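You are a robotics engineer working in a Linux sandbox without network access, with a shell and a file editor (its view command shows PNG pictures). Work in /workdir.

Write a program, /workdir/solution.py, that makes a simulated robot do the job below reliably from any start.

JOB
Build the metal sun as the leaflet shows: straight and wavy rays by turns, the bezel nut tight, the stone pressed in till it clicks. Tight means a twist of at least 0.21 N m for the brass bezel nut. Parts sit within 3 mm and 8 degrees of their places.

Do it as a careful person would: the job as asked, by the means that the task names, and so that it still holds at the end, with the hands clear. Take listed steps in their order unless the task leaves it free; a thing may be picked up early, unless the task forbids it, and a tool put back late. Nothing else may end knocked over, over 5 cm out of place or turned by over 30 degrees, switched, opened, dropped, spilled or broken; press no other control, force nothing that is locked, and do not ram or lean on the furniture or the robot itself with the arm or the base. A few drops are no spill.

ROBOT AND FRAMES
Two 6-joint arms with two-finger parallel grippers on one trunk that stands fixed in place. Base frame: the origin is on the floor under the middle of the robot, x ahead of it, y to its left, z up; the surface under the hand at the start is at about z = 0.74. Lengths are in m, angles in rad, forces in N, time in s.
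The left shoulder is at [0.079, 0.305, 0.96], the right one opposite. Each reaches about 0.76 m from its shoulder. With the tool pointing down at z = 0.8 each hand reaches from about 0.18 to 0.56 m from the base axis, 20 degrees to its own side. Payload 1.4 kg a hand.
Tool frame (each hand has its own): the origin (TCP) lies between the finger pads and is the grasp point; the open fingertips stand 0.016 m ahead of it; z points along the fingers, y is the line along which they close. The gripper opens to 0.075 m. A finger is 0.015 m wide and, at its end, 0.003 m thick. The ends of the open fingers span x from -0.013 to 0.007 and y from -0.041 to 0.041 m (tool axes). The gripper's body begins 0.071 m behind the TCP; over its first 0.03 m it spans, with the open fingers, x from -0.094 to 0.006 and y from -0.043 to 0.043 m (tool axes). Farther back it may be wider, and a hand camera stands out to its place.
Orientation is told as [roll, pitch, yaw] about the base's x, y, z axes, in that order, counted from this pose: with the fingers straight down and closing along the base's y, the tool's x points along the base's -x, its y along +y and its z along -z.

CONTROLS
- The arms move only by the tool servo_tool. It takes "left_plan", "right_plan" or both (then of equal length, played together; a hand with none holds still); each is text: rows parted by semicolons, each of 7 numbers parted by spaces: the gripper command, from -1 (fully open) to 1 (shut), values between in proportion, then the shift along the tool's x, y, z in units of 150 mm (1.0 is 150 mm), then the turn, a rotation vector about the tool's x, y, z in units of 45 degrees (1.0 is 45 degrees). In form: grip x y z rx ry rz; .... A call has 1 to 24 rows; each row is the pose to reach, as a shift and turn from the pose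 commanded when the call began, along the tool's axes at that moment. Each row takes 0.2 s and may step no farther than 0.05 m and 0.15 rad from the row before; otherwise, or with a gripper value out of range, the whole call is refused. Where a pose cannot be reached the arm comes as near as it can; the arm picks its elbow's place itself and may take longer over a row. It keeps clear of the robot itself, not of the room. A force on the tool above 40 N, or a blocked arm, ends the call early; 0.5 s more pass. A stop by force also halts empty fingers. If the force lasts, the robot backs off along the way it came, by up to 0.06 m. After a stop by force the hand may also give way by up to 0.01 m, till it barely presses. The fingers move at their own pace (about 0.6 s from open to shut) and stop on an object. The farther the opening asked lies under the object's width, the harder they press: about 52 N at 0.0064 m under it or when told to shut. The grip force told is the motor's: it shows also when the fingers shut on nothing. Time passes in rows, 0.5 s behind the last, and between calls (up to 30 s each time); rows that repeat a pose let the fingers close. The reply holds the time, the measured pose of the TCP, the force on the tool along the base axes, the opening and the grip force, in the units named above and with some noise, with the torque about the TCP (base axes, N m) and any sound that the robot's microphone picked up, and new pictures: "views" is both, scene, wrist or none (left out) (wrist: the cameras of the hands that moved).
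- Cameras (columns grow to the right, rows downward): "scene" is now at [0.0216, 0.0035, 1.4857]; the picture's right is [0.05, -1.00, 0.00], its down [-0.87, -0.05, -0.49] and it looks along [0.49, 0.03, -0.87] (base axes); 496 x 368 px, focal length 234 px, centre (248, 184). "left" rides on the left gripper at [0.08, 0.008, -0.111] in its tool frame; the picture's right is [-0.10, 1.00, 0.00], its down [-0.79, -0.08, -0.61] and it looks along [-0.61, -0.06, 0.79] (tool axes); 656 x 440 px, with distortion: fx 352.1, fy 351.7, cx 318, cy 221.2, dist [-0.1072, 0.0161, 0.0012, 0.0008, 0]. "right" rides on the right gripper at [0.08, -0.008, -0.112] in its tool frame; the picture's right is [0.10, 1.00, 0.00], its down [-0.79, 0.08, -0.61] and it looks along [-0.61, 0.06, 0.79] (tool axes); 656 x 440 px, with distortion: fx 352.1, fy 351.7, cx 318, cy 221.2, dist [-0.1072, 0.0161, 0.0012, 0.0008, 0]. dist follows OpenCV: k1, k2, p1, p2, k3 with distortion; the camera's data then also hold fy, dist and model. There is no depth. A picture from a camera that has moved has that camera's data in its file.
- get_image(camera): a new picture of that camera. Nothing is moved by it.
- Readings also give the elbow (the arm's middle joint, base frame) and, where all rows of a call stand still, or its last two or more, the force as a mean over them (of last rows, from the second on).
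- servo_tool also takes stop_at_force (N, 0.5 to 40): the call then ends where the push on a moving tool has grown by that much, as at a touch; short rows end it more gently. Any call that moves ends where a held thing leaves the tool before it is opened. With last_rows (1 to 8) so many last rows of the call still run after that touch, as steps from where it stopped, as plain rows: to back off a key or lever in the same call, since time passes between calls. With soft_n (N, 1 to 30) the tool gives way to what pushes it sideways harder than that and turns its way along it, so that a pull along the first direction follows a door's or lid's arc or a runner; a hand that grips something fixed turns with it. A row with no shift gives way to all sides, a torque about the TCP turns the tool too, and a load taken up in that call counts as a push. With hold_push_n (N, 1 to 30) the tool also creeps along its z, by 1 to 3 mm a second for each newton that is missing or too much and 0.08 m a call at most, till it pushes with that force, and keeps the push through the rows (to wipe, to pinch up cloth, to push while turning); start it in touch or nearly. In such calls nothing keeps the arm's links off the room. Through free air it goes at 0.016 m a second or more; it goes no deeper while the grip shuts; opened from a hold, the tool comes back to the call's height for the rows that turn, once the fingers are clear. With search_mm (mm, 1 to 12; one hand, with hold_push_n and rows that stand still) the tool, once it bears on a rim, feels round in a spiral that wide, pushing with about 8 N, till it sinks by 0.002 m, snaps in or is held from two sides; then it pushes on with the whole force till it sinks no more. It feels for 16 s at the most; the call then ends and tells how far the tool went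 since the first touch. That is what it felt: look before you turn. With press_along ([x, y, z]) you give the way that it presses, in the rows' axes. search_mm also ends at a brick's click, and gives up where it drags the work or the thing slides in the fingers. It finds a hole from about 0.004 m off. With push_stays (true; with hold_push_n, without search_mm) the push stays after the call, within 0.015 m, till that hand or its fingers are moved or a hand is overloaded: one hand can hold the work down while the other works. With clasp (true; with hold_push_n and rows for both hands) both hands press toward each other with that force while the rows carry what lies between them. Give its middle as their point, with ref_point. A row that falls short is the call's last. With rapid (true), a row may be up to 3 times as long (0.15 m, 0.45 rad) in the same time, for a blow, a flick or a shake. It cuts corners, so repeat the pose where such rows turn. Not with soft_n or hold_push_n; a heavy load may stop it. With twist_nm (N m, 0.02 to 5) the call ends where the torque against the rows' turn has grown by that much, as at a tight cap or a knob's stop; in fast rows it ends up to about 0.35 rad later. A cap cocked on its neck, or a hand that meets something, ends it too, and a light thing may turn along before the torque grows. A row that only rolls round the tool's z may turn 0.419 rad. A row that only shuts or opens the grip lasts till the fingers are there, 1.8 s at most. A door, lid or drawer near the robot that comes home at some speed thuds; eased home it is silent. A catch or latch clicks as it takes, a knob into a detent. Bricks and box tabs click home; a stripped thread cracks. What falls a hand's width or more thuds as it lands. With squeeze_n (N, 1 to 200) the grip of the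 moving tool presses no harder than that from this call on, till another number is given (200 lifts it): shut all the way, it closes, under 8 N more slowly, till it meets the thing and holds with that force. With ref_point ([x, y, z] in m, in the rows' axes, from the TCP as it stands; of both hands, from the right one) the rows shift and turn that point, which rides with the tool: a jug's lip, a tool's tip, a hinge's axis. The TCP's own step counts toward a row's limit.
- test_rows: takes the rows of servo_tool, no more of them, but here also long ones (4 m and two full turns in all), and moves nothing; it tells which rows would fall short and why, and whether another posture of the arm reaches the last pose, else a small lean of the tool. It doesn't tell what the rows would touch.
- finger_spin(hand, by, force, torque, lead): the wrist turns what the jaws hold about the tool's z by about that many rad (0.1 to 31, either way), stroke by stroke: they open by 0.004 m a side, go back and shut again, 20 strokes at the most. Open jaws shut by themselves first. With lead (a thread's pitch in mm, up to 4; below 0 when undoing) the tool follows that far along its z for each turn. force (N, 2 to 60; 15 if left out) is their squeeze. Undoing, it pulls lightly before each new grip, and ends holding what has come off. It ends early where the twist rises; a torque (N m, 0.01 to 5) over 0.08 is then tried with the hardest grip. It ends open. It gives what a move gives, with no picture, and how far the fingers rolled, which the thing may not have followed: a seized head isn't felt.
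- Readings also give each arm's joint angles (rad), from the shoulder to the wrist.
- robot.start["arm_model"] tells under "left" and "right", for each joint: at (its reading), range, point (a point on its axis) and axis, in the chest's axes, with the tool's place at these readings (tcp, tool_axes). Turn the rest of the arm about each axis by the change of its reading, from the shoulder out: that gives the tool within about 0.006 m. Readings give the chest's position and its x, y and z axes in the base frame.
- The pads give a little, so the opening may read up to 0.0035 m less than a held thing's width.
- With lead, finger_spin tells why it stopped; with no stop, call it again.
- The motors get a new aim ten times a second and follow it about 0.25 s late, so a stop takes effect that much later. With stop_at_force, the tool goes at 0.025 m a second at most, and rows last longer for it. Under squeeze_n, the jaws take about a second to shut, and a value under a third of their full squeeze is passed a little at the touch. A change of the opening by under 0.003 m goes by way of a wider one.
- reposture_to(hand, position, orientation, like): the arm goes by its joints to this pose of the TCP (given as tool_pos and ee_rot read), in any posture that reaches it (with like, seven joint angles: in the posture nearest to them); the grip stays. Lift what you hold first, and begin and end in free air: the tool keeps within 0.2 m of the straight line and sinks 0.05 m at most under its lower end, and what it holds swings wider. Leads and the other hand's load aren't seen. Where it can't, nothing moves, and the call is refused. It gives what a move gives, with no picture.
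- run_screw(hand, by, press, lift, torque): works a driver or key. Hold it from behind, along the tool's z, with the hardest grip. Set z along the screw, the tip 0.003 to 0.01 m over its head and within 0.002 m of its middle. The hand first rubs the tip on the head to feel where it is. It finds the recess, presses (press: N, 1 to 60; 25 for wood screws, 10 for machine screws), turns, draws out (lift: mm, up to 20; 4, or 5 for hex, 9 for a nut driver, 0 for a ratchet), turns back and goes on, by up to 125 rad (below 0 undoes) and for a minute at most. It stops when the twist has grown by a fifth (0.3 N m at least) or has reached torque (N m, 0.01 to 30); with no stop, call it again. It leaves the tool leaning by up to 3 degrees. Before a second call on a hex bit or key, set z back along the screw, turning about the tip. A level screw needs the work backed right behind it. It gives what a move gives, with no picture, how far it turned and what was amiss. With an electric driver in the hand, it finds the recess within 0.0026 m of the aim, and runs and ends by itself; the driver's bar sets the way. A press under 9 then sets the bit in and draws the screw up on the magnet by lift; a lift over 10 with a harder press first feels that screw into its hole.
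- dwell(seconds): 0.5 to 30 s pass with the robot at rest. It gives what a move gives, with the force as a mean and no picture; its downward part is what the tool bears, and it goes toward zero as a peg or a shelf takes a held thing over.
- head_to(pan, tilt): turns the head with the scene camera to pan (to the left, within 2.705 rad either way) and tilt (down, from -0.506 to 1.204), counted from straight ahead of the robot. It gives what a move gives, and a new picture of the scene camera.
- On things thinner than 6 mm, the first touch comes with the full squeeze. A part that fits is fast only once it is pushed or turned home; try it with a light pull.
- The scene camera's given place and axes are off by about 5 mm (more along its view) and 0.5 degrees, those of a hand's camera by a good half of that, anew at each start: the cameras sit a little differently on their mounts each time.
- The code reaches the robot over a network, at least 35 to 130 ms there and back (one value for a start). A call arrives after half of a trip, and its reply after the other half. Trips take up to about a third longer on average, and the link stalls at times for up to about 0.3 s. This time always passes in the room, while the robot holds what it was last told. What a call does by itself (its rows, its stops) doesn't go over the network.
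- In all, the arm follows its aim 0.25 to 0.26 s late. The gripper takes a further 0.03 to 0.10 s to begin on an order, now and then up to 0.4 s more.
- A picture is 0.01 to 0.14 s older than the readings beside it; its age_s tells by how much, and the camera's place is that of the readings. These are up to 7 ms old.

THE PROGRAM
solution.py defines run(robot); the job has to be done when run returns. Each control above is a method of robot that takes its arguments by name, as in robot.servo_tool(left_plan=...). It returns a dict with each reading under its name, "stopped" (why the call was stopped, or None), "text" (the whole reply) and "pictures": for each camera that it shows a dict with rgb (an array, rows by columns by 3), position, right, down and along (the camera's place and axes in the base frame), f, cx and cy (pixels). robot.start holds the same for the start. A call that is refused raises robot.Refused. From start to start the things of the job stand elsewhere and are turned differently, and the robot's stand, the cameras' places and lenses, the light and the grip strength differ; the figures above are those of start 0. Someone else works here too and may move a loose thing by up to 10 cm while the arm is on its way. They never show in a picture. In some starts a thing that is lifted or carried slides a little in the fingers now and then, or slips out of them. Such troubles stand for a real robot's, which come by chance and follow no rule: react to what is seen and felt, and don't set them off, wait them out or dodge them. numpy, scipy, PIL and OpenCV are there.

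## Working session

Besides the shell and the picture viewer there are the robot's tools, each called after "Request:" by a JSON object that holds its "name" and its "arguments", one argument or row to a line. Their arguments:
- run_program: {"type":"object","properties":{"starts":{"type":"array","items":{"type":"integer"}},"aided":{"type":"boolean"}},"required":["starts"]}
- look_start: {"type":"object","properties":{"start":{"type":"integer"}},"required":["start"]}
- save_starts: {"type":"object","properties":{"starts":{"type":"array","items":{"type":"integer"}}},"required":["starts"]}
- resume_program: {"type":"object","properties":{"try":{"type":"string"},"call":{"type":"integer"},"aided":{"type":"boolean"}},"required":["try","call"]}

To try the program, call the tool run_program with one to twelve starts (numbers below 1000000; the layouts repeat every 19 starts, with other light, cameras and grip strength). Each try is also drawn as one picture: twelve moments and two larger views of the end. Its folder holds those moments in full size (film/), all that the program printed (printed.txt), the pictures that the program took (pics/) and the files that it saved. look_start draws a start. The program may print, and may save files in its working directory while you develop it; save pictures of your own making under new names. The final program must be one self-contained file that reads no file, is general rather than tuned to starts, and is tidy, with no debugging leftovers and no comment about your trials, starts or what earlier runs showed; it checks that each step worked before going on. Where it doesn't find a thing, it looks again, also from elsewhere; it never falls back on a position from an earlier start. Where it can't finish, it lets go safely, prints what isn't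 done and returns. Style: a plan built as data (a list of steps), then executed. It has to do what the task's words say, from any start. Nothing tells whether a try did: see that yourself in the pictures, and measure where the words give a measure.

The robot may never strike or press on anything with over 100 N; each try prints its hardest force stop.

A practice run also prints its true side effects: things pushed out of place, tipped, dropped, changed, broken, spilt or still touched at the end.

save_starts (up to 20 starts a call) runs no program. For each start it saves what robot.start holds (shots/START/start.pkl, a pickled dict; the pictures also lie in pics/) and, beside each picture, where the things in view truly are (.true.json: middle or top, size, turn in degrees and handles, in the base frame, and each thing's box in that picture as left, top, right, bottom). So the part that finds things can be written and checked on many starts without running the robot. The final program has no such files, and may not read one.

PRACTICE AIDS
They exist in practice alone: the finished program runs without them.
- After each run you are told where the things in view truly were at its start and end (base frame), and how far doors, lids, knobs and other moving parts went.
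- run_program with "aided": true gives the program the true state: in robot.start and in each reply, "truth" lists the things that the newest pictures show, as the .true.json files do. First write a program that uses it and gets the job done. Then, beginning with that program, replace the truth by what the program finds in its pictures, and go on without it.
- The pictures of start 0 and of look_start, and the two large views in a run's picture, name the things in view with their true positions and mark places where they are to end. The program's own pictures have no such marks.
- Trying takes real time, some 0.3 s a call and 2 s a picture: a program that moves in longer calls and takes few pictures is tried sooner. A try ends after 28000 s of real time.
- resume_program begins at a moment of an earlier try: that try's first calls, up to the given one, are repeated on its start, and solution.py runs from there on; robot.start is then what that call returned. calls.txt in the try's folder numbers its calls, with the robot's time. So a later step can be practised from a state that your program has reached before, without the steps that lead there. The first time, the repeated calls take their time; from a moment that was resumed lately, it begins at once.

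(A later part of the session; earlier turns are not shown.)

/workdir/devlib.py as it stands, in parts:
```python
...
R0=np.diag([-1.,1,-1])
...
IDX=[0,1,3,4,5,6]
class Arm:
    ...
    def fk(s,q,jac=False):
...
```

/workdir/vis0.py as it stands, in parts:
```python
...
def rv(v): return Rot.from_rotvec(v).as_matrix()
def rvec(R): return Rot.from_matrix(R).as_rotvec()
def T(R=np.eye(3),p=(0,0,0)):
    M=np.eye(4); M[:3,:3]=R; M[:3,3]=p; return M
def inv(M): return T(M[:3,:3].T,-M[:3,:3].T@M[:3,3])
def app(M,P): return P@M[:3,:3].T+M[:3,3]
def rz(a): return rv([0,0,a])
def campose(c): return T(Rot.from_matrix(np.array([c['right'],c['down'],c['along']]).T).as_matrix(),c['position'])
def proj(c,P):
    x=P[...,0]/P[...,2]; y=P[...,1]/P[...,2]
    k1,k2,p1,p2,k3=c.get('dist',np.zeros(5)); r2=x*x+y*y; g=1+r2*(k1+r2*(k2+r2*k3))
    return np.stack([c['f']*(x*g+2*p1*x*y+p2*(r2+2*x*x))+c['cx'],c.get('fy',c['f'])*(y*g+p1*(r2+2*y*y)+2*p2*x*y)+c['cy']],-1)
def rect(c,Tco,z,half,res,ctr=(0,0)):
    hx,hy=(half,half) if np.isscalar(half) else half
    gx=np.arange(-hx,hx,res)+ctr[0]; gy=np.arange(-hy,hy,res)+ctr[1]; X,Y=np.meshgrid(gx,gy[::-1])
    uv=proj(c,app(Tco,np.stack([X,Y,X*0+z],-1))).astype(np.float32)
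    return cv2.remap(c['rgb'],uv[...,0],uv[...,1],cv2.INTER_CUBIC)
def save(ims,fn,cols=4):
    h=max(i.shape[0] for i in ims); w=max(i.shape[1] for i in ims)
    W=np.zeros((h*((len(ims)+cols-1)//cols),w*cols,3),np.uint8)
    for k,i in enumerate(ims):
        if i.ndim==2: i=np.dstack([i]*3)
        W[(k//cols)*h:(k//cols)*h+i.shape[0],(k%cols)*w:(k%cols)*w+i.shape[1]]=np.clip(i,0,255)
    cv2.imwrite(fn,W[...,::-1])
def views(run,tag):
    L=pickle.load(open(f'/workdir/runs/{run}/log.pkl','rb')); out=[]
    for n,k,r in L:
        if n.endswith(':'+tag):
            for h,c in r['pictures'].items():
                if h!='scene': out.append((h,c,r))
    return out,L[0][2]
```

View /workdir/v/a.png

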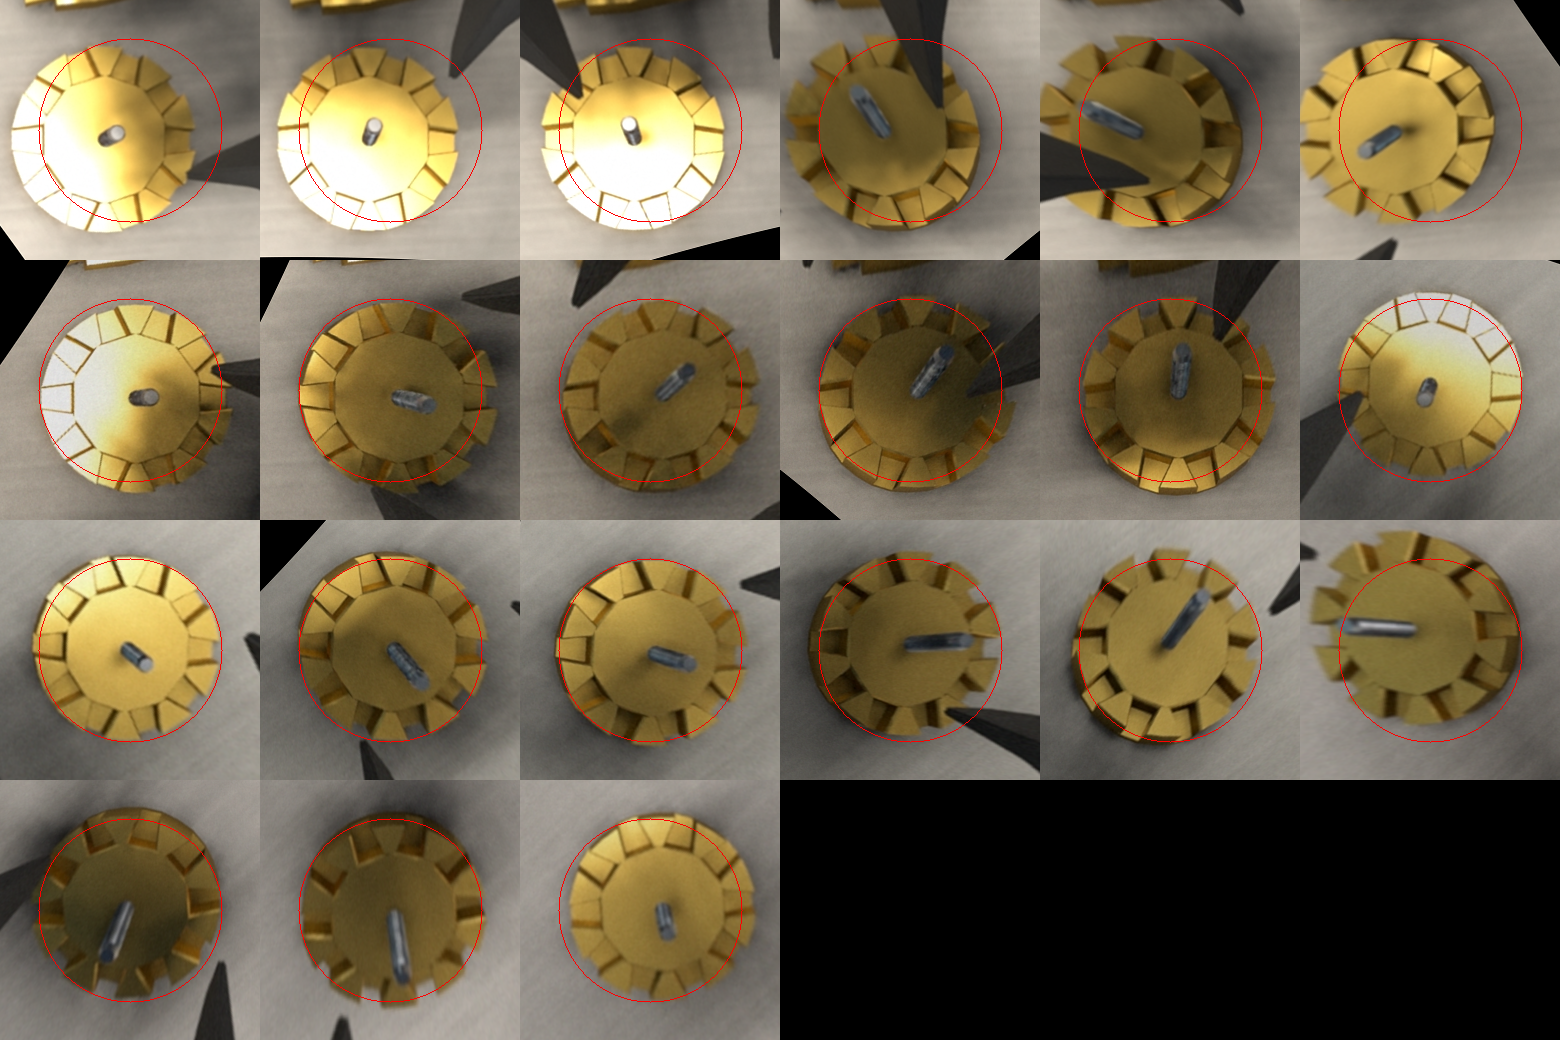

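```bash
cd /workdir; cat > fit0.py <<'E'
from vis0 import *
from scipy.spatial import cKDTree
MM=1e-3
class Shape:
    def __init__(s,faces,gap=1.2,like=None):
        allv=np.concatenate([np.array(f,float) for f in faces])
        if like is not None:
            s.__dict__.update(like.__dict__); V=allv[s.first]*MM
            s.P=V[s.a]*(1-s.t)+V[s.b]*s.t; return
        _,s.first,idx=np.unique(allv.round(4)+0.0,axis=0,return_index=True,return_inverse=True)
        V=allv[s.first]*MM; tris=[]; edges={}; k=0
        for f in faces:
            ids=list(dict.fromkeys(idx.ravel()[k:k+len(f)])); k+=len(f)
            if len(ids)<3: continue
            n=np.cross(V[ids],np.roll(V[ids],-1,0)).sum(0)
            if np.linalg.norm(n)<1e-10: continue
            n/=np.linalg.norm(n)
            tris+=[(ids[0],a,b) for a,b in zip(ids[1:],ids[2:])]
            for a,b in zip(ids,ids[1:]+ids[:1]): edges.setdefault((min(a,b),max(a,b)),[]).append(n)
        rows=[]
        for (a,b),ns in edges.items():
            if len(ns)!=2 or ns[0]@ns[1]>0.9999: continue
            L=np.linalg.norm(V[a]-V[b]); m=max(1,round(L/(gap*MM)))
            rows+=[(a,b,(i+.5)/m,L/m,*ns[0],*ns[1]) for i in range(m)]
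        r=np.array(rows); s.a=r[:,0].astype(int); s.b=r[:,1].astype(int); s.t=r[:,2:3]; s.len=r[:,3]; s.n1=r[:,4:7]; s.n2=r[:,7:10]
        s.P=V[s.a]*(1-s.t)+V[s.b]*s.t; s.D=V[s.b]-V[s.a]; s.D/=np.linalg.norm(s.D,axis=1)[:,None]
        s.crease=(s.n1*s.n2).sum(1)<0.85; s.tri=V[np.array(tris)]; s.V=V
    def visible(s,eye):
        v=eye-s.P; f1=(s.n1*v).sum(1)>0; f2=(s.n2*v).sum(1)>0
        k=np.flatnonzero((f1!=f2)|(s.crease&f1))
        a,b,c=(s.tri-eye).transpose(1,0,2); det=(a*np.cross(b,c)).sum(1); fr=det<-1e-14
        a,b,c,det=a[fr],b[fr],c[fr],det[fr,None]
        d=-v[k]; w=[d@(np.cross(p,q)/det).T for p,q in ((b,c),(c,a),(a,b))]
        hid=((w[0]>0)&(w[1]>0)&(w[2]>0)&(w[0]+w[1]+w[2]>1.002)).any(1)
        return k[~hid]
def loft(rings,caps=True):
    F=[[a[i],a[(i+1)%len(a)],b[(i+1)%len(a)],b[i]] for a,b in zip(rings,rings[1:]) for i in range(len(a))]
    return F+([list(rings[0])[::-1],list(rings[-1])] if caps else [])
def turned(prof,n=40):
    t=np.arange(n)*2*np.pi/n
    return loft([np.c_[r*np.cos(t),r*np.sin(t),t*0+z] for r,z in prof])
def hub_faces(ri=31,wi=7.2,wo=6,c=0.8,zf=3,H=9,rs=3.5,zs=29,cz=0.8,R=46):
    def rim(w,z,k): return rz(k*np.pi/5)@[np.sqrt(R*R-w*w),w,z]
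    def inn(r,w,z,k): return rz(k*np.pi/5)@[r,w,z]
    def mid(z,k): return rz((k+.5)*np.pi/5)@[R,0,z]
    F=[];top=[]
    for k in range(10):
        rings=[[rim(-wo-e,z,k),inn(ri-e,-wi-e,z,k),inn(ri-e,wi+e,z,k),rim(wo+e,z,k)] for e,z in ((0,zf),(0,H-cz),(c,H))]
        for a,b in zip(rings,rings[1:]): F+=[[a[i],a[i+1],b[i+1],b[i]] for i in range(3)]
        F.append([rim(0,zf,k)]+rings[0][::-1])
        top+=rings[2][1:3]
        F.append([mid(H,k),rim(-wo-c,H,k+1),inn(ri-c,-wi-c,H,k+1),rings[2][2],rings[2][3]])
        for s,j in ((1,k),(-1,k+1)):
            f=[mid(0,k),mid(H,k),rim(s*(wo+c),H,j),rim(s*wo,H-cz,j),rim(s*wo,zf,j),rim(s*wo,0,j)]
            g=[rim(s*wo,0,j),rim(s*wo,zf,j),rim(0,zf,j),rim(0,0,j)]
            F+=[f[::s],g[::s]]
            F.append([(0,0,0),rim(0,0,j),rim(s*wo,0,j),mid(0,k)][::-s])
    return F+[top]+turned([(rs,H),(rs,zs-1),(rs-1,zs)],16)
def edgels(rgb,lo=2.0):
    f=cv2.GaussianBlur(rgb.astype(np.float32),(0,0),0.7)
    f=f@np.array([[.33,.4,.27],[.55,.15,-.7],[.7,-.9,.2]],np.float32).T
    gx=cv2.Scharr(f,-1,1,0)/32; gy=cv2.Scharr(f,-1,0,1)/32
    xx,yy,xy=(gx*gx).sum(2),(gy*gy).sum(2),(gx*gy).sum(2)
    th=.5*np.arctan2(2*xy,xx-yy); m=np.sqrt(.5*(xx+yy+np.hypot(xx-yy,2*xy)))
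    Y,X=np.mgrid[:m.shape[0],:m.shape[1]].astype(np.float32); nx,ny=np.cos(th),np.sin(th)
    a=cv2.remap(m,X-nx,Y-ny,cv2.INTER_LINEAR); b=cv2.remap(m,X+nx,Y+ny,cv2.INTER_LINEAR)
    k=(m>a)&(m>=b)&(m>max(lo,2.5*np.median(m)))
    k[:2]=k[-2:]=False; k[:,:2]=k[:,-2:]=False
    off=.5*(a[k]-b[k])/(a[k]+b[k]-2*m[k]); n=np.c_[nx[k],ny[k]]
    return np.c_[X[k],Y[k]]+off[:,None]*n,n,m[k]
def prep(c):
    if 'E' not in c:
        E=edgels(c['rgb']); f=cv2.GaussianBlur(c['rgb'],(0,0),1).astype(int)
        dark=((f.max(2)<70)&(f.max(2)-f.min(2)<14)).astype(np.uint8)
        dark=cv2.dilate(cv2.morphologyEx(dark,cv2.MORPH_OPEN,np.ones((3,3))),np.ones((9,9)))
        k=dark[E[0][:,1].round().astype(int),E[0][:,0].round().astype(int)]==0
        c['E']=[e[k] for e in E]; c['dark']=dark
    return c['E']
def match(c,sh,M,k,rad):
    xy,n,m=prep(c)
    P=app(M,sh.P[k]); uv=proj(c,P); t=proj(c,P+1e-4*sh.D[k]@M[:3,:3].T)-uv; t/=np.linalg.norm(t,axis=1)[:,None]+1e-12
    N=np.c_[-t[:,1],t[:,0]]
    d,j=cKDTree(uv).query(xy,k=6,distance_upper_bound=rad+2)
    e=np.flatnonzero(np.isfinite(d[:,0])); d,j=d[e],np.minimum(j[e],len(k)-1)
    dv=xy[e,None]-uv[j]; r=(dv*N[j]).sum(2); al=np.abs((dv*t[j]).sum(2))
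    cost=np.abs(r)+0.1*al+100*(np.abs((N[j]*n[e,None]).sum(2))<0.9)+100*~np.isfinite(d)+100*(al>2.2)
    b=cost.argmin(1); i=np.arange(len(e)); ok=cost[i,b]<rad
    j=j[i,b][ok]; e=e[ok]
    return k[j],xy[e],N[j],np.minimum(m[e]/10,1)
def jac(c,sh,M,j,xy,N):
    P=app(M,sh.P[j]); uv=proj(c,P); r=((xy-uv)*N).sum(1)
    G=np.stack([((proj(c,P+1e-5*M[:3,i])-uv)*N).sum(1)/1e-5 for i in range(3)],1)
    return r,np.c_[G,np.cross(sh.P[j],G)]
def fit(c,sh,M,rads=(8,6,4,3,2,1.5,1.5,1.2),sig=(.02,.02,.02,.1,.1,.3)):
    M0=M.copy(); W0=np.diag(1/np.square(sig))
    for it,rad in enumerate(rads):
        if it%3==0: k=sh.visible(inv(M)[:3,3])
        j,xy,N,w=match(c,sh,M,k,rad)
        for _ in range(2):
            r,J=jac(c,sh,M,j,xy,N); ww=w/(1+(r/(rad/3))**2)/(rad/1.2)**2/4
            D=inv(M)@M0; e=np.r_[D[:3,3],rvec(D[:3,:3])]
            H=J.T@(J*ww[:,None]); x=np.linalg.solve(H+W0,J.T@(ww*r)+W0@e)
            M=M@T(rv(x[3:]),x[:3])
    return M,(w*np.exp(-r*r/0.5)).sum(),H
def draw(c,sh,M,s=3,pad=15,col=(255,0,255)):
    k=sh.visible(inv(M)[:3,3]); uv=proj(c,app(M,sh.P[k]))
    x0,y0=np.maximum(uv.min(0)-pad,0).astype(int); x1,y1=(uv.max(0)+pad).astype(int)
    im=cv2.resize(c['rgb'][y0:y1,x0:x1],None,fx=s,fy=s,interpolation=cv2.INTER_CUBIC)
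    for u,v in (uv-[x0,y0]+.5)*s-.5: cv2.circle(im,(int(round(u)),int(round(v))),1 if s>3 else 0,col,-1)
    return im
E
cat > f1.py <<'E'
from fit0 import *
import time
sh=Shape(hub_faces()); print(len(sh.P),len(sh.tri))
res=[]
for run in ['004_start0','004_start2']:
    V,s=views(run,'hub'); t=[t for t in s['truth'] if t['name']=='sun hub'][0]
    To=T(rz(np.radians(t['yaw'])),[*t['centre'][:2],0.74])
    for h,c,r in V:
        t0=time.time()
        M=inv(campose(c))@To
        im=rect(c,M,0.007,0.075,0.001).astype(np.float32)
        g=np.clip(((im[...,0]-im[...,2])/(im.sum(2)+30)-0.06)/0.06,-1,1); g[im.min(2)>215]=.5; g[im.max(2)<60]=0
        Y,X=np.mgrid[-54:55,-54:55]; rr=np.hypot(X,Y); tp=np.where(rr<46,1.,np.where(rr<54,-1.,0)).astype(np.float32)
        sc=cv2.matchTemplate(g,tp,cv2.TM_CCORR); y,x=np.unravel_index(sc.argmax(),sc.shape)
        M=M@T(p=[(x+54-75)*MM,(74-y-54)*MM,0])
        best=max((fit(c,sh,M@T(rz(a)),(10,8,6,6,4,4,3,2,1.5,1.5,1.2)) for a in (-.06,0,.06)),key=lambda f:f[1])
        best=fit(c,sh,best[0],(4,3,2,1.5,1.2,1.2))
        res.append(dict(run=run,h=h,c=c,r=r,M=best[0],score=best[1],To=To,start=s))
    print([int(x['score']) for x in res],time.time()-t0)
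pickle.dump(res,open('hubfits.pkl','wb'))
save([draw(x['c'],sh,x['M'],3) for x in res[1::15]],'v/a.png',3)
E
python3 f1.py
```

```text
2251 450
[1181, 1347, 1300, 694, 1227, 867, 782, 1167, 1294, 1002, 1278, 859, 945, 987, 1142, 912, 728, 945, 838, 798, 969, 1065, 782, 1002, 1241, 1047, 1207, 957, 1028, 1049, 903, 1158, 775, 697, 685, 1243, 920, 1278, 720, 865, 1114, 795, 995, 1303] 0.4114508628845215
[1181, 1347, 1300, 694, 1227, 867, 782, 1167, 1294, 1002, 1278, 859, 945, 987, 1142, 912, 728, 945, 838, 798, 969, 1065, 782, 1002, 1241, 1047, 1207, 957, 1028, 1049, 903, 1158, 775, 697, 685, 1243, 920, 1278, 720, 865, 1114, 795, 995, 1303, 1097, 1335, 1215, 659, 974, 769, 1183, 1022, 1171, 878, 886, 1110, 965, 822, 1190, 732, 787, 1176, 914, 529, 782, 738, 770, 675, 776, 795, 1234, 937, 754, 550, 589, 905, 637, 1153, 608, 700, 891, 1038] 0.38819074630737305
```

View /workdir/v/a.png

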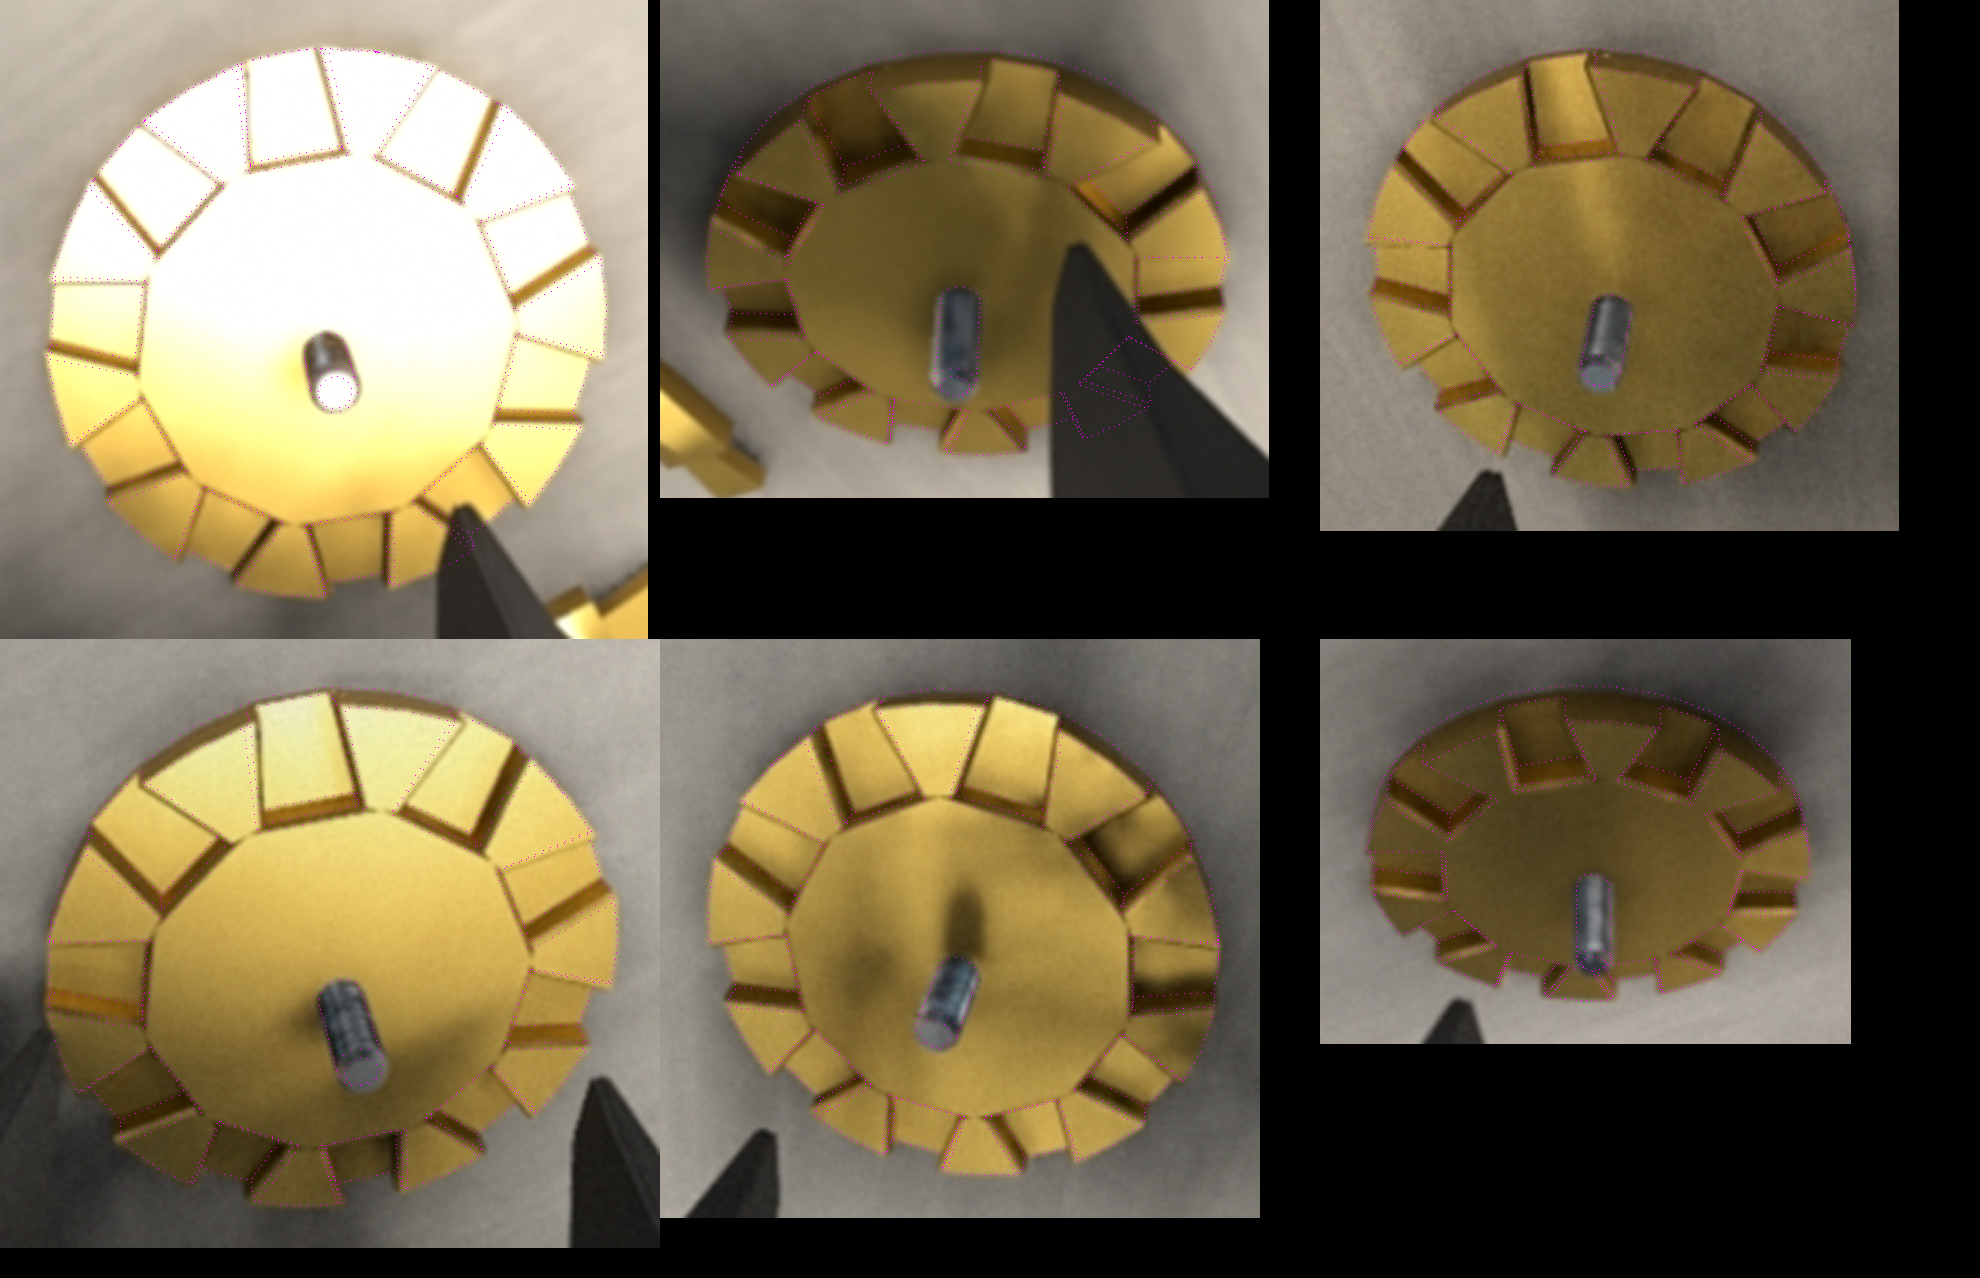

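```bash
cd /workdir; cat > shapefit.py <<'E'
from fit0 import *
def shapefit(faces,par,free,obs,iters=6,rad=1.5,posesig=None,intr=False,prior=3.0):
    par=dict(par); p0=dict(par)
    for it in range(iters):
        sh=Shape(faces(**par)); alt=[Shape(faces(**{**par,k:par[k]+0.01}),like=sh) for k in free]
        n=len(free)+(5 if intr else 0); A=np.zeros((n,n)); b=np.zeros(n); tot=0; cnt=0; ss=0
        for o in obs:
            c=o['c']
            if posesig is not None: o['M'],o['score'],_=fit(c,sh,o['M'],(rad*1.3,rad,rad),posesig)
            M=o['M']; j,xy,N,w=match(c,sh,M,sh.visible(inv(M)[:3,3]),rad)
            r,J=jac(c,sh,M,j,xy,N); w=w/(1+(r/(rad/3))**2)
            K=np.stack([(J[:,:3]*(a.P[j]-sh.P[j])).sum(1)/0.01 for a in alt],1) if free else np.zeros((len(j),0))
            if intr:
                d=xy-[c['cx'],c['cy']]; r2=(d*d).sum(1)/352**2
                K=np.c_[K,N[:,0]*d[:,0]/352,N[:,1]*d[:,1]/352,N,(N*d).sum(1)*r2*.01]
            KW=K.T*w; A+=KW@K; b+=KW@r
            if posesig is not None:
                Hi=np.linalg.inv((J.T*w)@J+np.diag(1/np.square(posesig))); B=KW@J
                A-=B@Hi@B.T; b-=B@Hi@((J.T*w)@r)
            tot+=(w*np.exp(-r*r/.5)).sum(); cnt+=w.sum(); ss+=(w*r*r).sum()
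        x=np.linalg.solve(A+np.eye(n)*prior,b)
        for k,v in zip(free,x): par[k]+=float(np.clip(v*1.3,-.5,.5))
        if it==iters-1 or intr: print(int(tot),round(np.sqrt(ss/cnt),3),{k:round(par[k],2) for k in free},x[len(free):].round(2))
    return par
E
cat > f2.py <<'E'
from shapefit import *
res=pickle.load(open('hubfits.pkl','rb'))
par=dict(ri=31,wi=7.2,wo=6,c=0.8,zf=3,H=9,rs=3.5,zs=29,cz=0.8,R=46)
S=(.02,.02,.02,.1,.1,.3)
par=shapefit(hub_faces,par,[k for k in par if k!='R'],res,10,1.5,S)
for run in ['004_start0','004_start2']:
    for h in ['left','right']:
        shapefit(hub_faces,par,[k for k in par if k not in('R',)],[o for o in res if o['run']==run and o['h']==h],1,1.5,S,True)
pickle.dump(res,open('hubfits.pkl','wb'))
sh=Shape(hub_faces(**par))
save([draw(x['c'],sh,x['M'],5) for x in (res[46],res[31])],'v/a.png',2)
E
time python3 f2.py
```

```text
61166 0.338 {'ri': 30.8, 'wi': 7.09, 'wo': 4.98, 'c': 2.48, 'zf': 1.91, 'H': 7.82, 'rs': 3.88, 'zs': 28.68, 'cz': 0.46} []
15278 0.342 {'ri': 30.81, 'wi': 7.1, 'wo': 4.97, 'c': 2.98, 'zf': 1.94, 'H': 7.9, 'rs': 3.9, 'zs': 28.71, 'cz': 0.51} [ 0.99  1.02  0.35 -0.02 -0.07]
17581 0.362 {'ri': 30.73, 'wi': 7.13, 'wo': 4.99, 'c': 2.98, 'zf': 1.73, 'H': 7.62, 'rs': 3.86, 'zs': 28.47, 'cz': 0.12} [ 0.73  1.57 -0.1  -0.07  0.13]
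9838 0.328 {'ri': 30.81, 'wi': 7.08, 'wo': 4.98, 'c': 2.98, 'zf': 1.91, 'H': 7.78, 'rs': 3.9, 'zs': 28.56, 'cz': 0.58} [0.4  0.52 0.32 0.04 0.08]
18308 0.327 {'ri': 30.77, 'wi': 7.15, 'wo': 5.0, 'c': 2.98, 'zf': 1.95, 'H': 7.86, 'rs': 3.87, 'zs': 28.67, 'cz': 0.5} [ 0.72  1.26 -0.03  0.05 -0.24]
real	0m30.720s
user	0m54.202s
sys	0m6.320s
```

View /workdir/v/a.png

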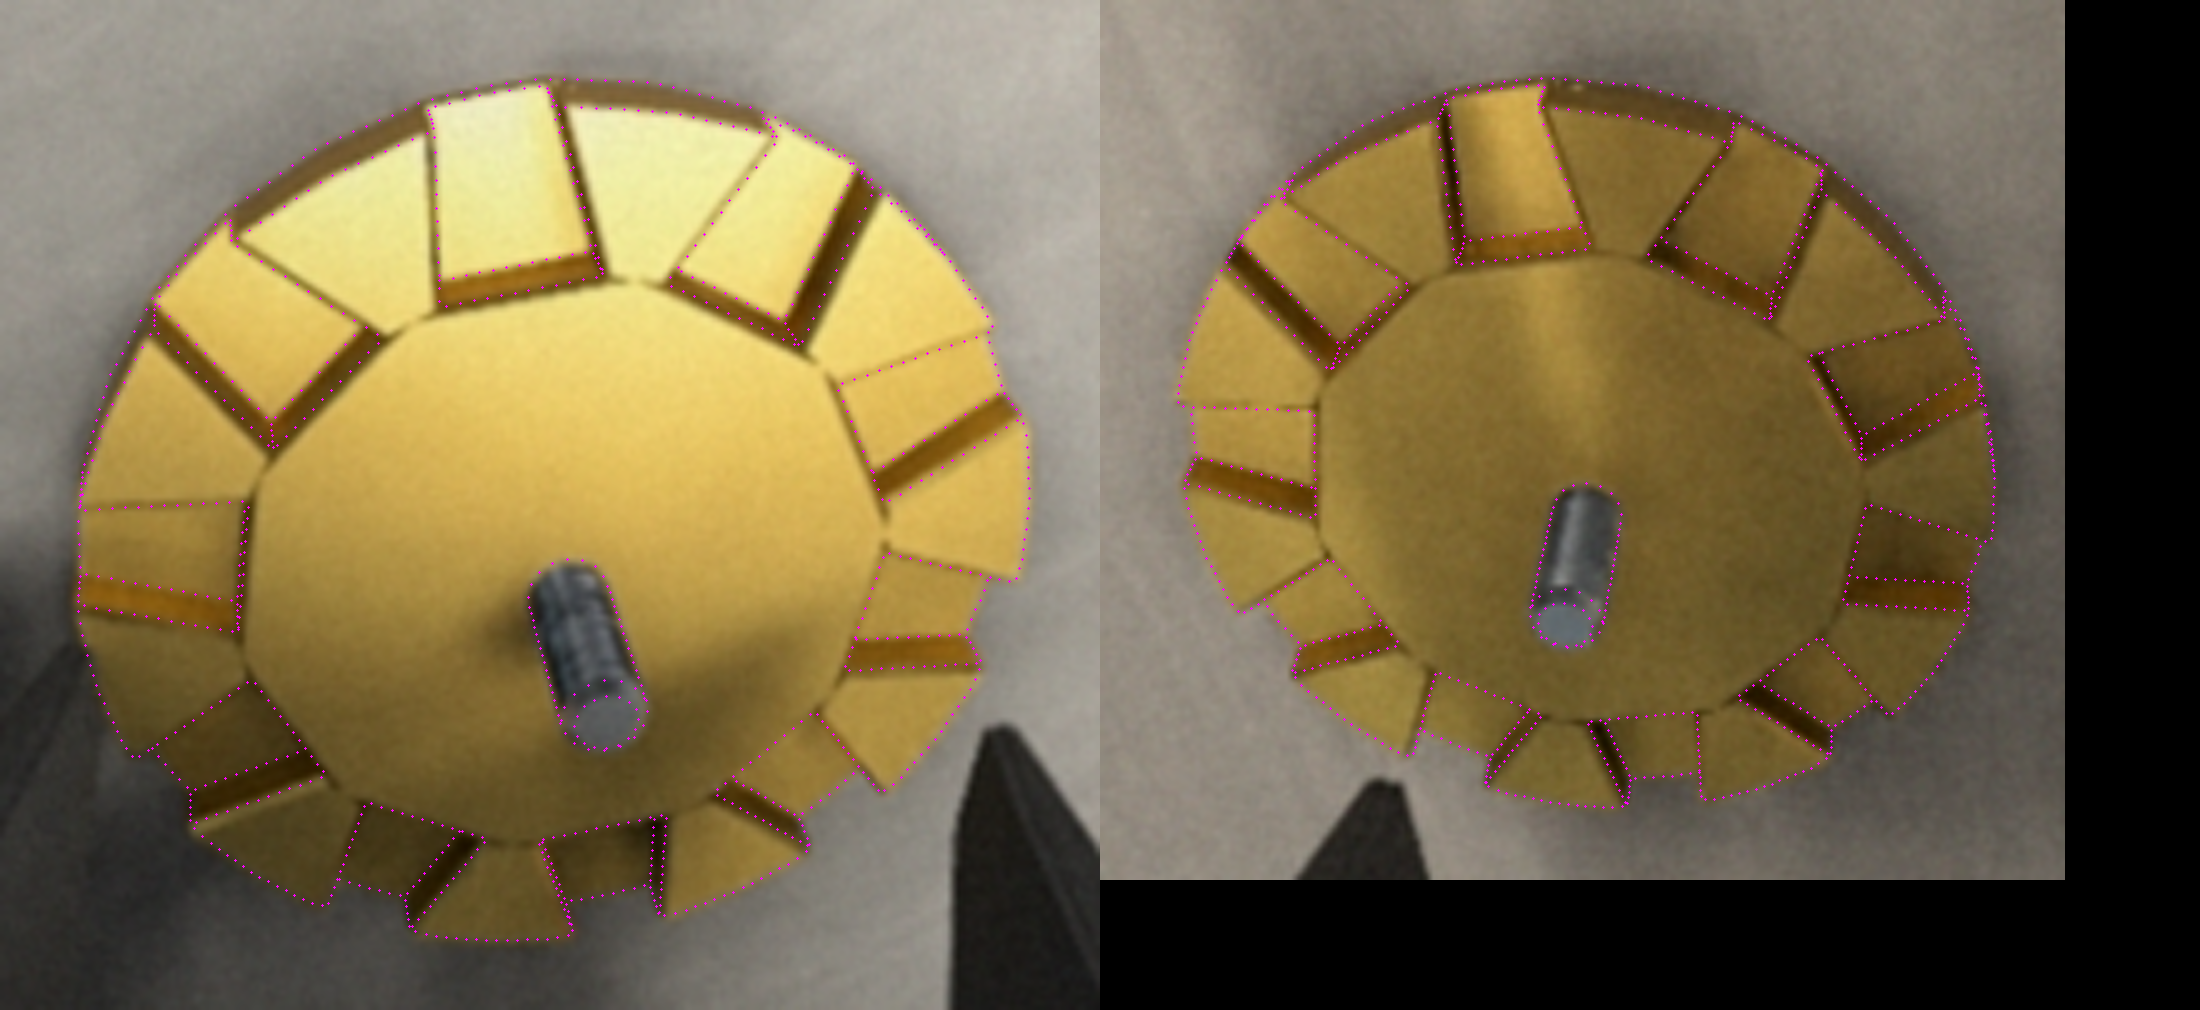

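```bash
cd /workdir; cat > f2.py <<'E'
from shapefit import *
res=pickle.load(open('hubfits.pkl','rb'))
S=(.02,.02,.02,.1,.1,.3)
for c,cz in ((.6,.6),(1,1),(.8,1.2),(.8,.8)):
    par=dict(ri=31,wi=7.,wo=5,c=c,zf=2,H=8,rs=3.9,zs=28.8,cz=cz,R=46)
    par=shapefit(hub_faces,par,[k for k in par if k not in ('R','c','cz')],res,4,1.5,S)
par=shapefit(hub_faces,par,[k for k in par if k not in ('R',)],res,3,1.2,S)
for run in ['004_start0','004_start2']:
    for h in ['left','right']:
        shapefit(hub_faces,par,[],[o for o in res if o['run']==run and o['h']==h],1,1.5,S,True)
pickle.dump(res,open('hubfits.pkl','wb'))
E
time python3 f2.py
```

```text
77565 0.305 {'ri': 30.73, 'wi': 7.1, 'wo': 5.08, 'zf': 1.76, 'H': 7.6, 'rs': 3.86, 'zs': 28.53} []
79819 0.291 {'ri': 30.99, 'wi': 6.87, 'wo': 4.92, 'zf': 2.09, 'H': 7.75, 'rs': 3.86, 'zs': 28.65} []
75799 0.294 {'ri': 30.83, 'wi': 7.0, 'wo': 5.01, 'zf': 1.94, 'H': 7.69, 'rs': 3.85, 'zs': 28.63} []
81145 0.285 {'ri': 30.85, 'wi': 7.0, 'wo': 5.02, 'zf': 1.91, 'H': 7.66, 'rs': 3.86, 'zs': 28.58} []
69702 0.26 {'ri': 30.91, 'wi': 6.87, 'wo': 4.92, 'c': 0.99, 'zf': 2.05, 'H': 7.61, 'rs': 3.86, 'zs': 28.62, 'cz': 0.52} []
15793 0.305 {} [ 0.53  0.65  0.07  0.05 -0.12]
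17396 0.349 {} [-0.2   0.4   0.23  0.65  0.25]
10125 0.301 {} [ 0.47  0.38  0.12 -0.07  0.06]
18342 0.306 {} [ 0.34  0.86  0.05  0.1  -0.18]
real	0m51.226s
user	1m31.085s
sys	0m10.425s
```

```bash
cd /workdir; cat > f3.py <<'E'
from fit0 import *
from devlib import Arm,IDX,R0
from scipy.optimize import least_squares
res=pickle.load(open('hubfits.pkl','rb'))
MOUNT={'right':T(rv([-0.534,-0.484,1.4155]),[0.0803,-0.0077,-0.1113]),'left':T(rv([-0.496,-0.547,1.602]),[0.0803,0.0077,-0.1113])}
def tool(r,h): return T(Rot.from_euler('xyz',r[h+'_ee_rot']).as_matrix()@R0,r[h+'_tool_pos'])
def dif(A,B):
    D=inv(A)@B; return np.r_[D[:3,3]*1000,np.degrees(rvec(D[:3,:3]))]
def joints(A,q):
    R=np.eye(3); t=np.zeros(3); AX=[];P=[]
    Rs=Rot.from_rotvec(A.ax*(q-A.at)[:,None]).as_matrix()
    for i in range(6):
        AX.append(R@A.ax[i]); P.append(R@A.pt[i]+t); t=t+R@(A.pt[i]-Rs[i]@A.pt[i]); R=R@Rs[i]
    return np.array(AX),np.array(P),R@A.tcp+t,R@A.R
def grav(A,q):
    AX,P,p,R=joints(A,q)
    com=[None,(P[1]+P[2])/2,(P[2]+P[3])/2,P[4],P[5],p+R@[-0.035,0,-0.09]]; m=[0,1.4,1.0,.45,.4,.8]
    return np.array([sum(m[j]*AX[i]@np.cross(com[j]-P[i],[0,0,-9.8]) for j in range(max(i,1),6)) for i in range(6)])
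for run in ['004_start0','004_start2']:
  L=pickle.load(open(f'runs/{run}/log.pkl','rb'))
  for h in ['right','left']:
    O=[o for o in res if o['run']==run and o['h']==h]; A=Arm(O[0]['start']['arm_model'][h])
    for o in O:
        o['q']=np.array(o['r'][h+'_joint angles'])[IDX]; o['g']=grav(A,o['q']); o['tool']=tool(o['r'],h); o['J']=A.fk(o['q'],True)[2]
        i=[k for k,l in enumerate(L) if l[2].get('clock')==o['r']['clock']][0]
        o['s']=np.tanh((o['q']-np.array(L[i-1][2][h+'_joint angles'])[IDX])/0.02)
    raw=np.array([dif(o['tool']@MOUNT[h],o['To']@inv(o['M'])) for o in O]); print(run,h,'raw mean',raw.mean(0).round(1),'sd',raw.std(0).round(1))
    def resid(x,use):
        out=[]
        for o in O:
            dq=x[:6]+(x[12:18]*o['g'] if 'g' in use else 0)+(x[18:24]*o['s'] if 's' in use else 0)+(x[27:33]*np.tanh(o['g']/.1) if 'b' in use else 0)
            a=A.fk(o['q']+dq); b=A.fk(o['q'])
            Tt=T(a[1]@b[1].T@o['tool'][:3,:3],o['tool'][:3,3]+a[0]-b[0])
            cam=Tt@T(rv(x[9:12]),x[6:9])@MOUNT[h]
            H=o['To']@T(rz(x[26]),[x[24],x[25],0])
            out.append(dif(H,cam@o['M'])/[1,1,1,.3,.3,.3])
        return np.r_[np.ravel(out),x/np.r_[[.05]*6,[.004]*3,[.01]*3,[.02]*6,[.02]*6,.0005,.0005,.006,[.02]*6]]
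    for use in ['','g','s','gs','gsb']:
        x=least_squares(resid,np.zeros(33),args=(use,),loss='soft_l1',x_scale=0.01).x
        e=resid(x,use)[:-33].reshape(-1,6)*[1,1,1,.3,.3,.3]
        print('  %4s'%use,'rms',np.sqrt((e**2).mean(0)).round(2),'dq',(x[:6]*1e3).round(0),'mount',(x[6:12]*1e3).round(1),'g',(x[12:18]*1e3).round(1) if 'g' in use else '','s',(x[18:24]*1e3).round(1) if 's' in use else '',(x[27:]*1e3).round(0) if 'b' in use else '')
E
time python3 f3.py
```

```text
004_start0 right raw mean [-2.2  0.7 -0.1  1.4 -0.6 -0.5] sd [3.6 4.  5.5 1.7 1.9 1.7]
       rms [1.25 0.95 0.94 0.56 0.4  0.2 ] dq [-1. 13.  2. 38. 28.  3.] mount [ 0.1  2.2 -3.4 -3.3 -2.5 -0.6] g  s  
     g rms [1.33 0.78 1.03 0.42 0.36 0.2 ] dq [ -9.  46. -62.  58.  28.  -2.] mount [ 0.5  2.3  0.6 -3.6 -2.3 -0.7] g [ 0.  -2.   5.  23.2 10.8  1.9] s  
     s rms [1.15 0.62 0.7  0.42 0.36 0.18] dq [ -6.  28. -23.  48.  29.   2.] mount [ 0.1  2.2 -3.8 -5.4 -3.1 -0.5] g  s [-4.  -3.3 -0.9 -3.4 -2.9 -2.3] 
    gs rms [0.9  0.51 0.71 0.34 0.36 0.18] dq [-10.  45. -78.  58.  29.  -0.] mount [ 0.2  2.  -0.9 -5.  -2.7 -0.6] g [-0.  -1.3  7.2 17.9 10.1  1.6] s [-4.1 -1.7  0.5 -1.7 -2.3 -2.3] 
   gsb rms [0.91 0.51 0.71 0.34 0.36 0.17] dq [-10.  40. -73.  58.  29.  -1.] mount [ 0.1  2.  -0.9 -5.  -2.8 -0.6] g [-0.  -1.3  7.6 18.4  9.4  0.7] s [-4.1 -1.7  0.4 -1.9 -2.3 -2.1] [-0.  5. -7. -0.  0.  7.]
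004_start0 left raw mean [ 0.7 -1.3  7.5  0.6  0.6  0.8] sd [1.5 3.3 2.1 1.6 0.7 0.6]
       rms [1.08 0.8  0.54 0.31 0.38 0.16] dq [ 7.  5.  0.  2. 37. -4.] mount [-2.9 -0.2  6.   4.7  3.6  0.2] g  s  
     g rms [0.86 0.56 0.52 0.28 0.25 0.17] dq [ 8.  9.  8.  8. 38. -3.] mount [-2.5 -0.3  9.4  5.3  2.4  0.3] g [-0.  -0.5 -3.7 21.9  8.7  2.2] s  
     s rms [0.66 0.47 0.57 0.24 0.31 0.12] dq [ 6. 12. -6.  2. 36. -3.] mount [-2.9 -0.1  4.5  5.   2.6  0.2] g  s [-4.2 -1.1  0.3 -1.4 -3.5 -2. ] 
    gs rms [0.45 0.31 0.49 0.24 0.24 0.12] dq [  7.  18. -11.   3.  37.  -3.] mount [-2.6 -0.3  6.8  5.7  1.8  0.2] g [ 0.  -0.8  0.1 16.4  5.   0.9] s [-3.9 -0.8 -0.9 -1.2 -3.3 -1.7] 
   gsb rms [0.44 0.27 0.49 0.24 0.23 0.11] dq [ 7. 14. -7.  4. 37. -3.] mount [-2.6 -0.4  7.2  5.7  1.9  0.3] g [-0.  -0.8 -0.5 13.9 -4.5  0.4] s [-3.8 -0.7 -0.7 -1.1 -3.1 -1.6] [ 0.  2. -1.  2.  2.  4.]
004_start2 right raw mean [-2.8 -4.2  1.9 -0.5  1.1 -2.2] sd [1.3 2.4 0.9 0.7 0.3 0.3]
       rms [0.68 1.39 0.76 0.35 0.16 0.15] dq [  4.   2.  11. -20.  10. -36.] mount [ 0.9  1.  -0.1  4.  -4.  -1.6] g  s  
     g rms [0.71 1.27 0.78 0.27 0.16 0.16] dq [  4. -18. -14. -16.   9. -36.] mount [ 1.   1.   2.4  4.4 -5.7 -1.7] g [-0.   1.   4.9  4.3 20.5  2.1] s  
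     s rms [0.56 0.79 0.74 0.29 0.15 0.11] dq [  5.   3.   9. -19.  10. -37.] mount [ 0.8  0.8 -0.2  3.3 -4.5 -1.5] g  s [-3.1 -1.1 -1.5 -1.1 -2.4 -1.7] 
    gs rms [0.56 0.68 0.76 0.25 0.14 0.12] dq [  5. -19. -10. -17.  10. -37.] mount [ 1.   0.8  1.8  3.7 -5.7 -1.6] g [ 0.   1.3  3.9  3.9 17.   1.4] s [-2.9 -1.2 -1.1 -1.  -1.7 -1.6] 
   gsb rms [0.55 0.7  0.74 0.24 0.14 0.11] dq [  5. -18.  -7. -21.  10. -37.] mount [ 1.   0.8  2.2  3.9 -5.8 -1.6] g [0.  1.3 3.6 3.3 0.9 0.5] s [-2.9 -1.1 -1.1 -1.  -1.6 -1.6] [ 0. -3. -1.  6.  3.  5.]
004_start2 left raw mean [ 7.3 -6.5  3.  -1.3 -1.9  3.5] sd [1.6 2.8 2.3 0.7 0.7 0.8]
       rms [1.15 0.85 0.91 0.28 0.2  0.22] dq [  7.  -6.  23. -45.  -4. -81.] mount [ 2.1  2.1  1.4 -3.7 -2.3  1.1] g  s  
     g rms [1.16 0.78 0.52 0.29 0.16 0.23] dq [  6. -42.  20. -40.  -4. -79.] mount [ 2.7  1.9  5.4 -4.2 -2.5  1.2] g [ 0.   2.1  1.3 10.6 10.6  1.8] s  
     s rms [0.66 0.52 0.84 0.26 0.17 0.11] dq [  9.  -3.  15. -39.  -3. -74.] mount [ 2.9  2.4  2.  -4.6 -3.4  1.1] g  s [-3.5  1.   0.5 -1.3 -1.4  0.4] 
    gs rms [0.74 0.54 0.57 0.31 0.16 0.11] dq [  8. -36.  13. -37.  -4. -73.] mount [ 3.3  2.2  4.7 -5.8 -3.6  1.1] g [ 0.   2.   1.8  7.7 12.3  0.1] s [-3.3 -0.1  0.2 -0.8 -1.2  0.5] 
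   gsb rms [0.71 0.54 0.57 0.3  0.16 0.11] dq [  8. -33.  12. -36.  -3. -73.] mount [ 3.4  2.2  5.3 -5.5 -3.5  1.1] g [-0.   2.   1.5  8.6 -0.2 -0. ] s [-3.4  0.   0.2 -0.9 -0.9  0.4] [ 0. -5.  2.  0.  3. -0.]
real	0m44.209s
user	0m44.093s
sys	0m0.176s
```

```bash
cd /workdir; cat > f4.py <<'E'
from fit0 import *
res=pickle.load(open('hubfits.pkl','rb'))
ims=[]
for name in ['straight','wavy']:
  cand=[]
  for o in res:
    for t in o['start']['truth']:
        if name in t['name']:
            To=T(rz(np.radians(t['yaw'])),[*t['centre'][:2],0.74]); M=o['M']@inv(o['To'])@To
            P=app(M,np.array([[x,y,0.005] for x in (-.04,0,.04) for y in (-.01,.01)])); uv=proj(o['c'],P)
            if P[:,2].min()>0 and (uv>5).all() and uv[:,0].max()<650 and uv[:,1].max()<400 and not o['c']['dark'][uv[:,1].astype(int),uv[:,0].astype(int)].any():
                eye=inv(M)[:3,3]; cand.append((np.linalg.norm(eye)*(np.linalg.norm(eye)/eye[2])**2,o,M,t))
  cand.sort(key=lambda a:a[0]); print(len(cand))
  pickle.dump([dict(c=o['c'],M=M,key=(o['run'],tuple(t['centre'])),h=o['h']) for _,o,M,t in cand],open(name+'_obs.pkl','wb'))
  for _,o,M,t in cand[:4]:
    print(inv(M)[:3,3].round(3))
    im=rect(o['c'],M,0.008,(0.05,0.02),0.000125)
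    for x in range(0,800,80):
        for y in range(0,320,40): cv2.circle(im,(x,y),1,(0,0,255),-1)
    ims.append(im)
save(ims,'v/a.png',2)
E
python3 f4.py
```

```text
105
[-0.052 -0.03   0.193]
[-0.085 -0.04   0.192]
[ 0.052 -0.086  0.182]
[-0.099 -0.044  0.161]
83
[0.1   0.047 0.242]
[-0.    0.13  0.18]
[0.109 0.097 0.203]
[-0.027  0.153  0.159]
```

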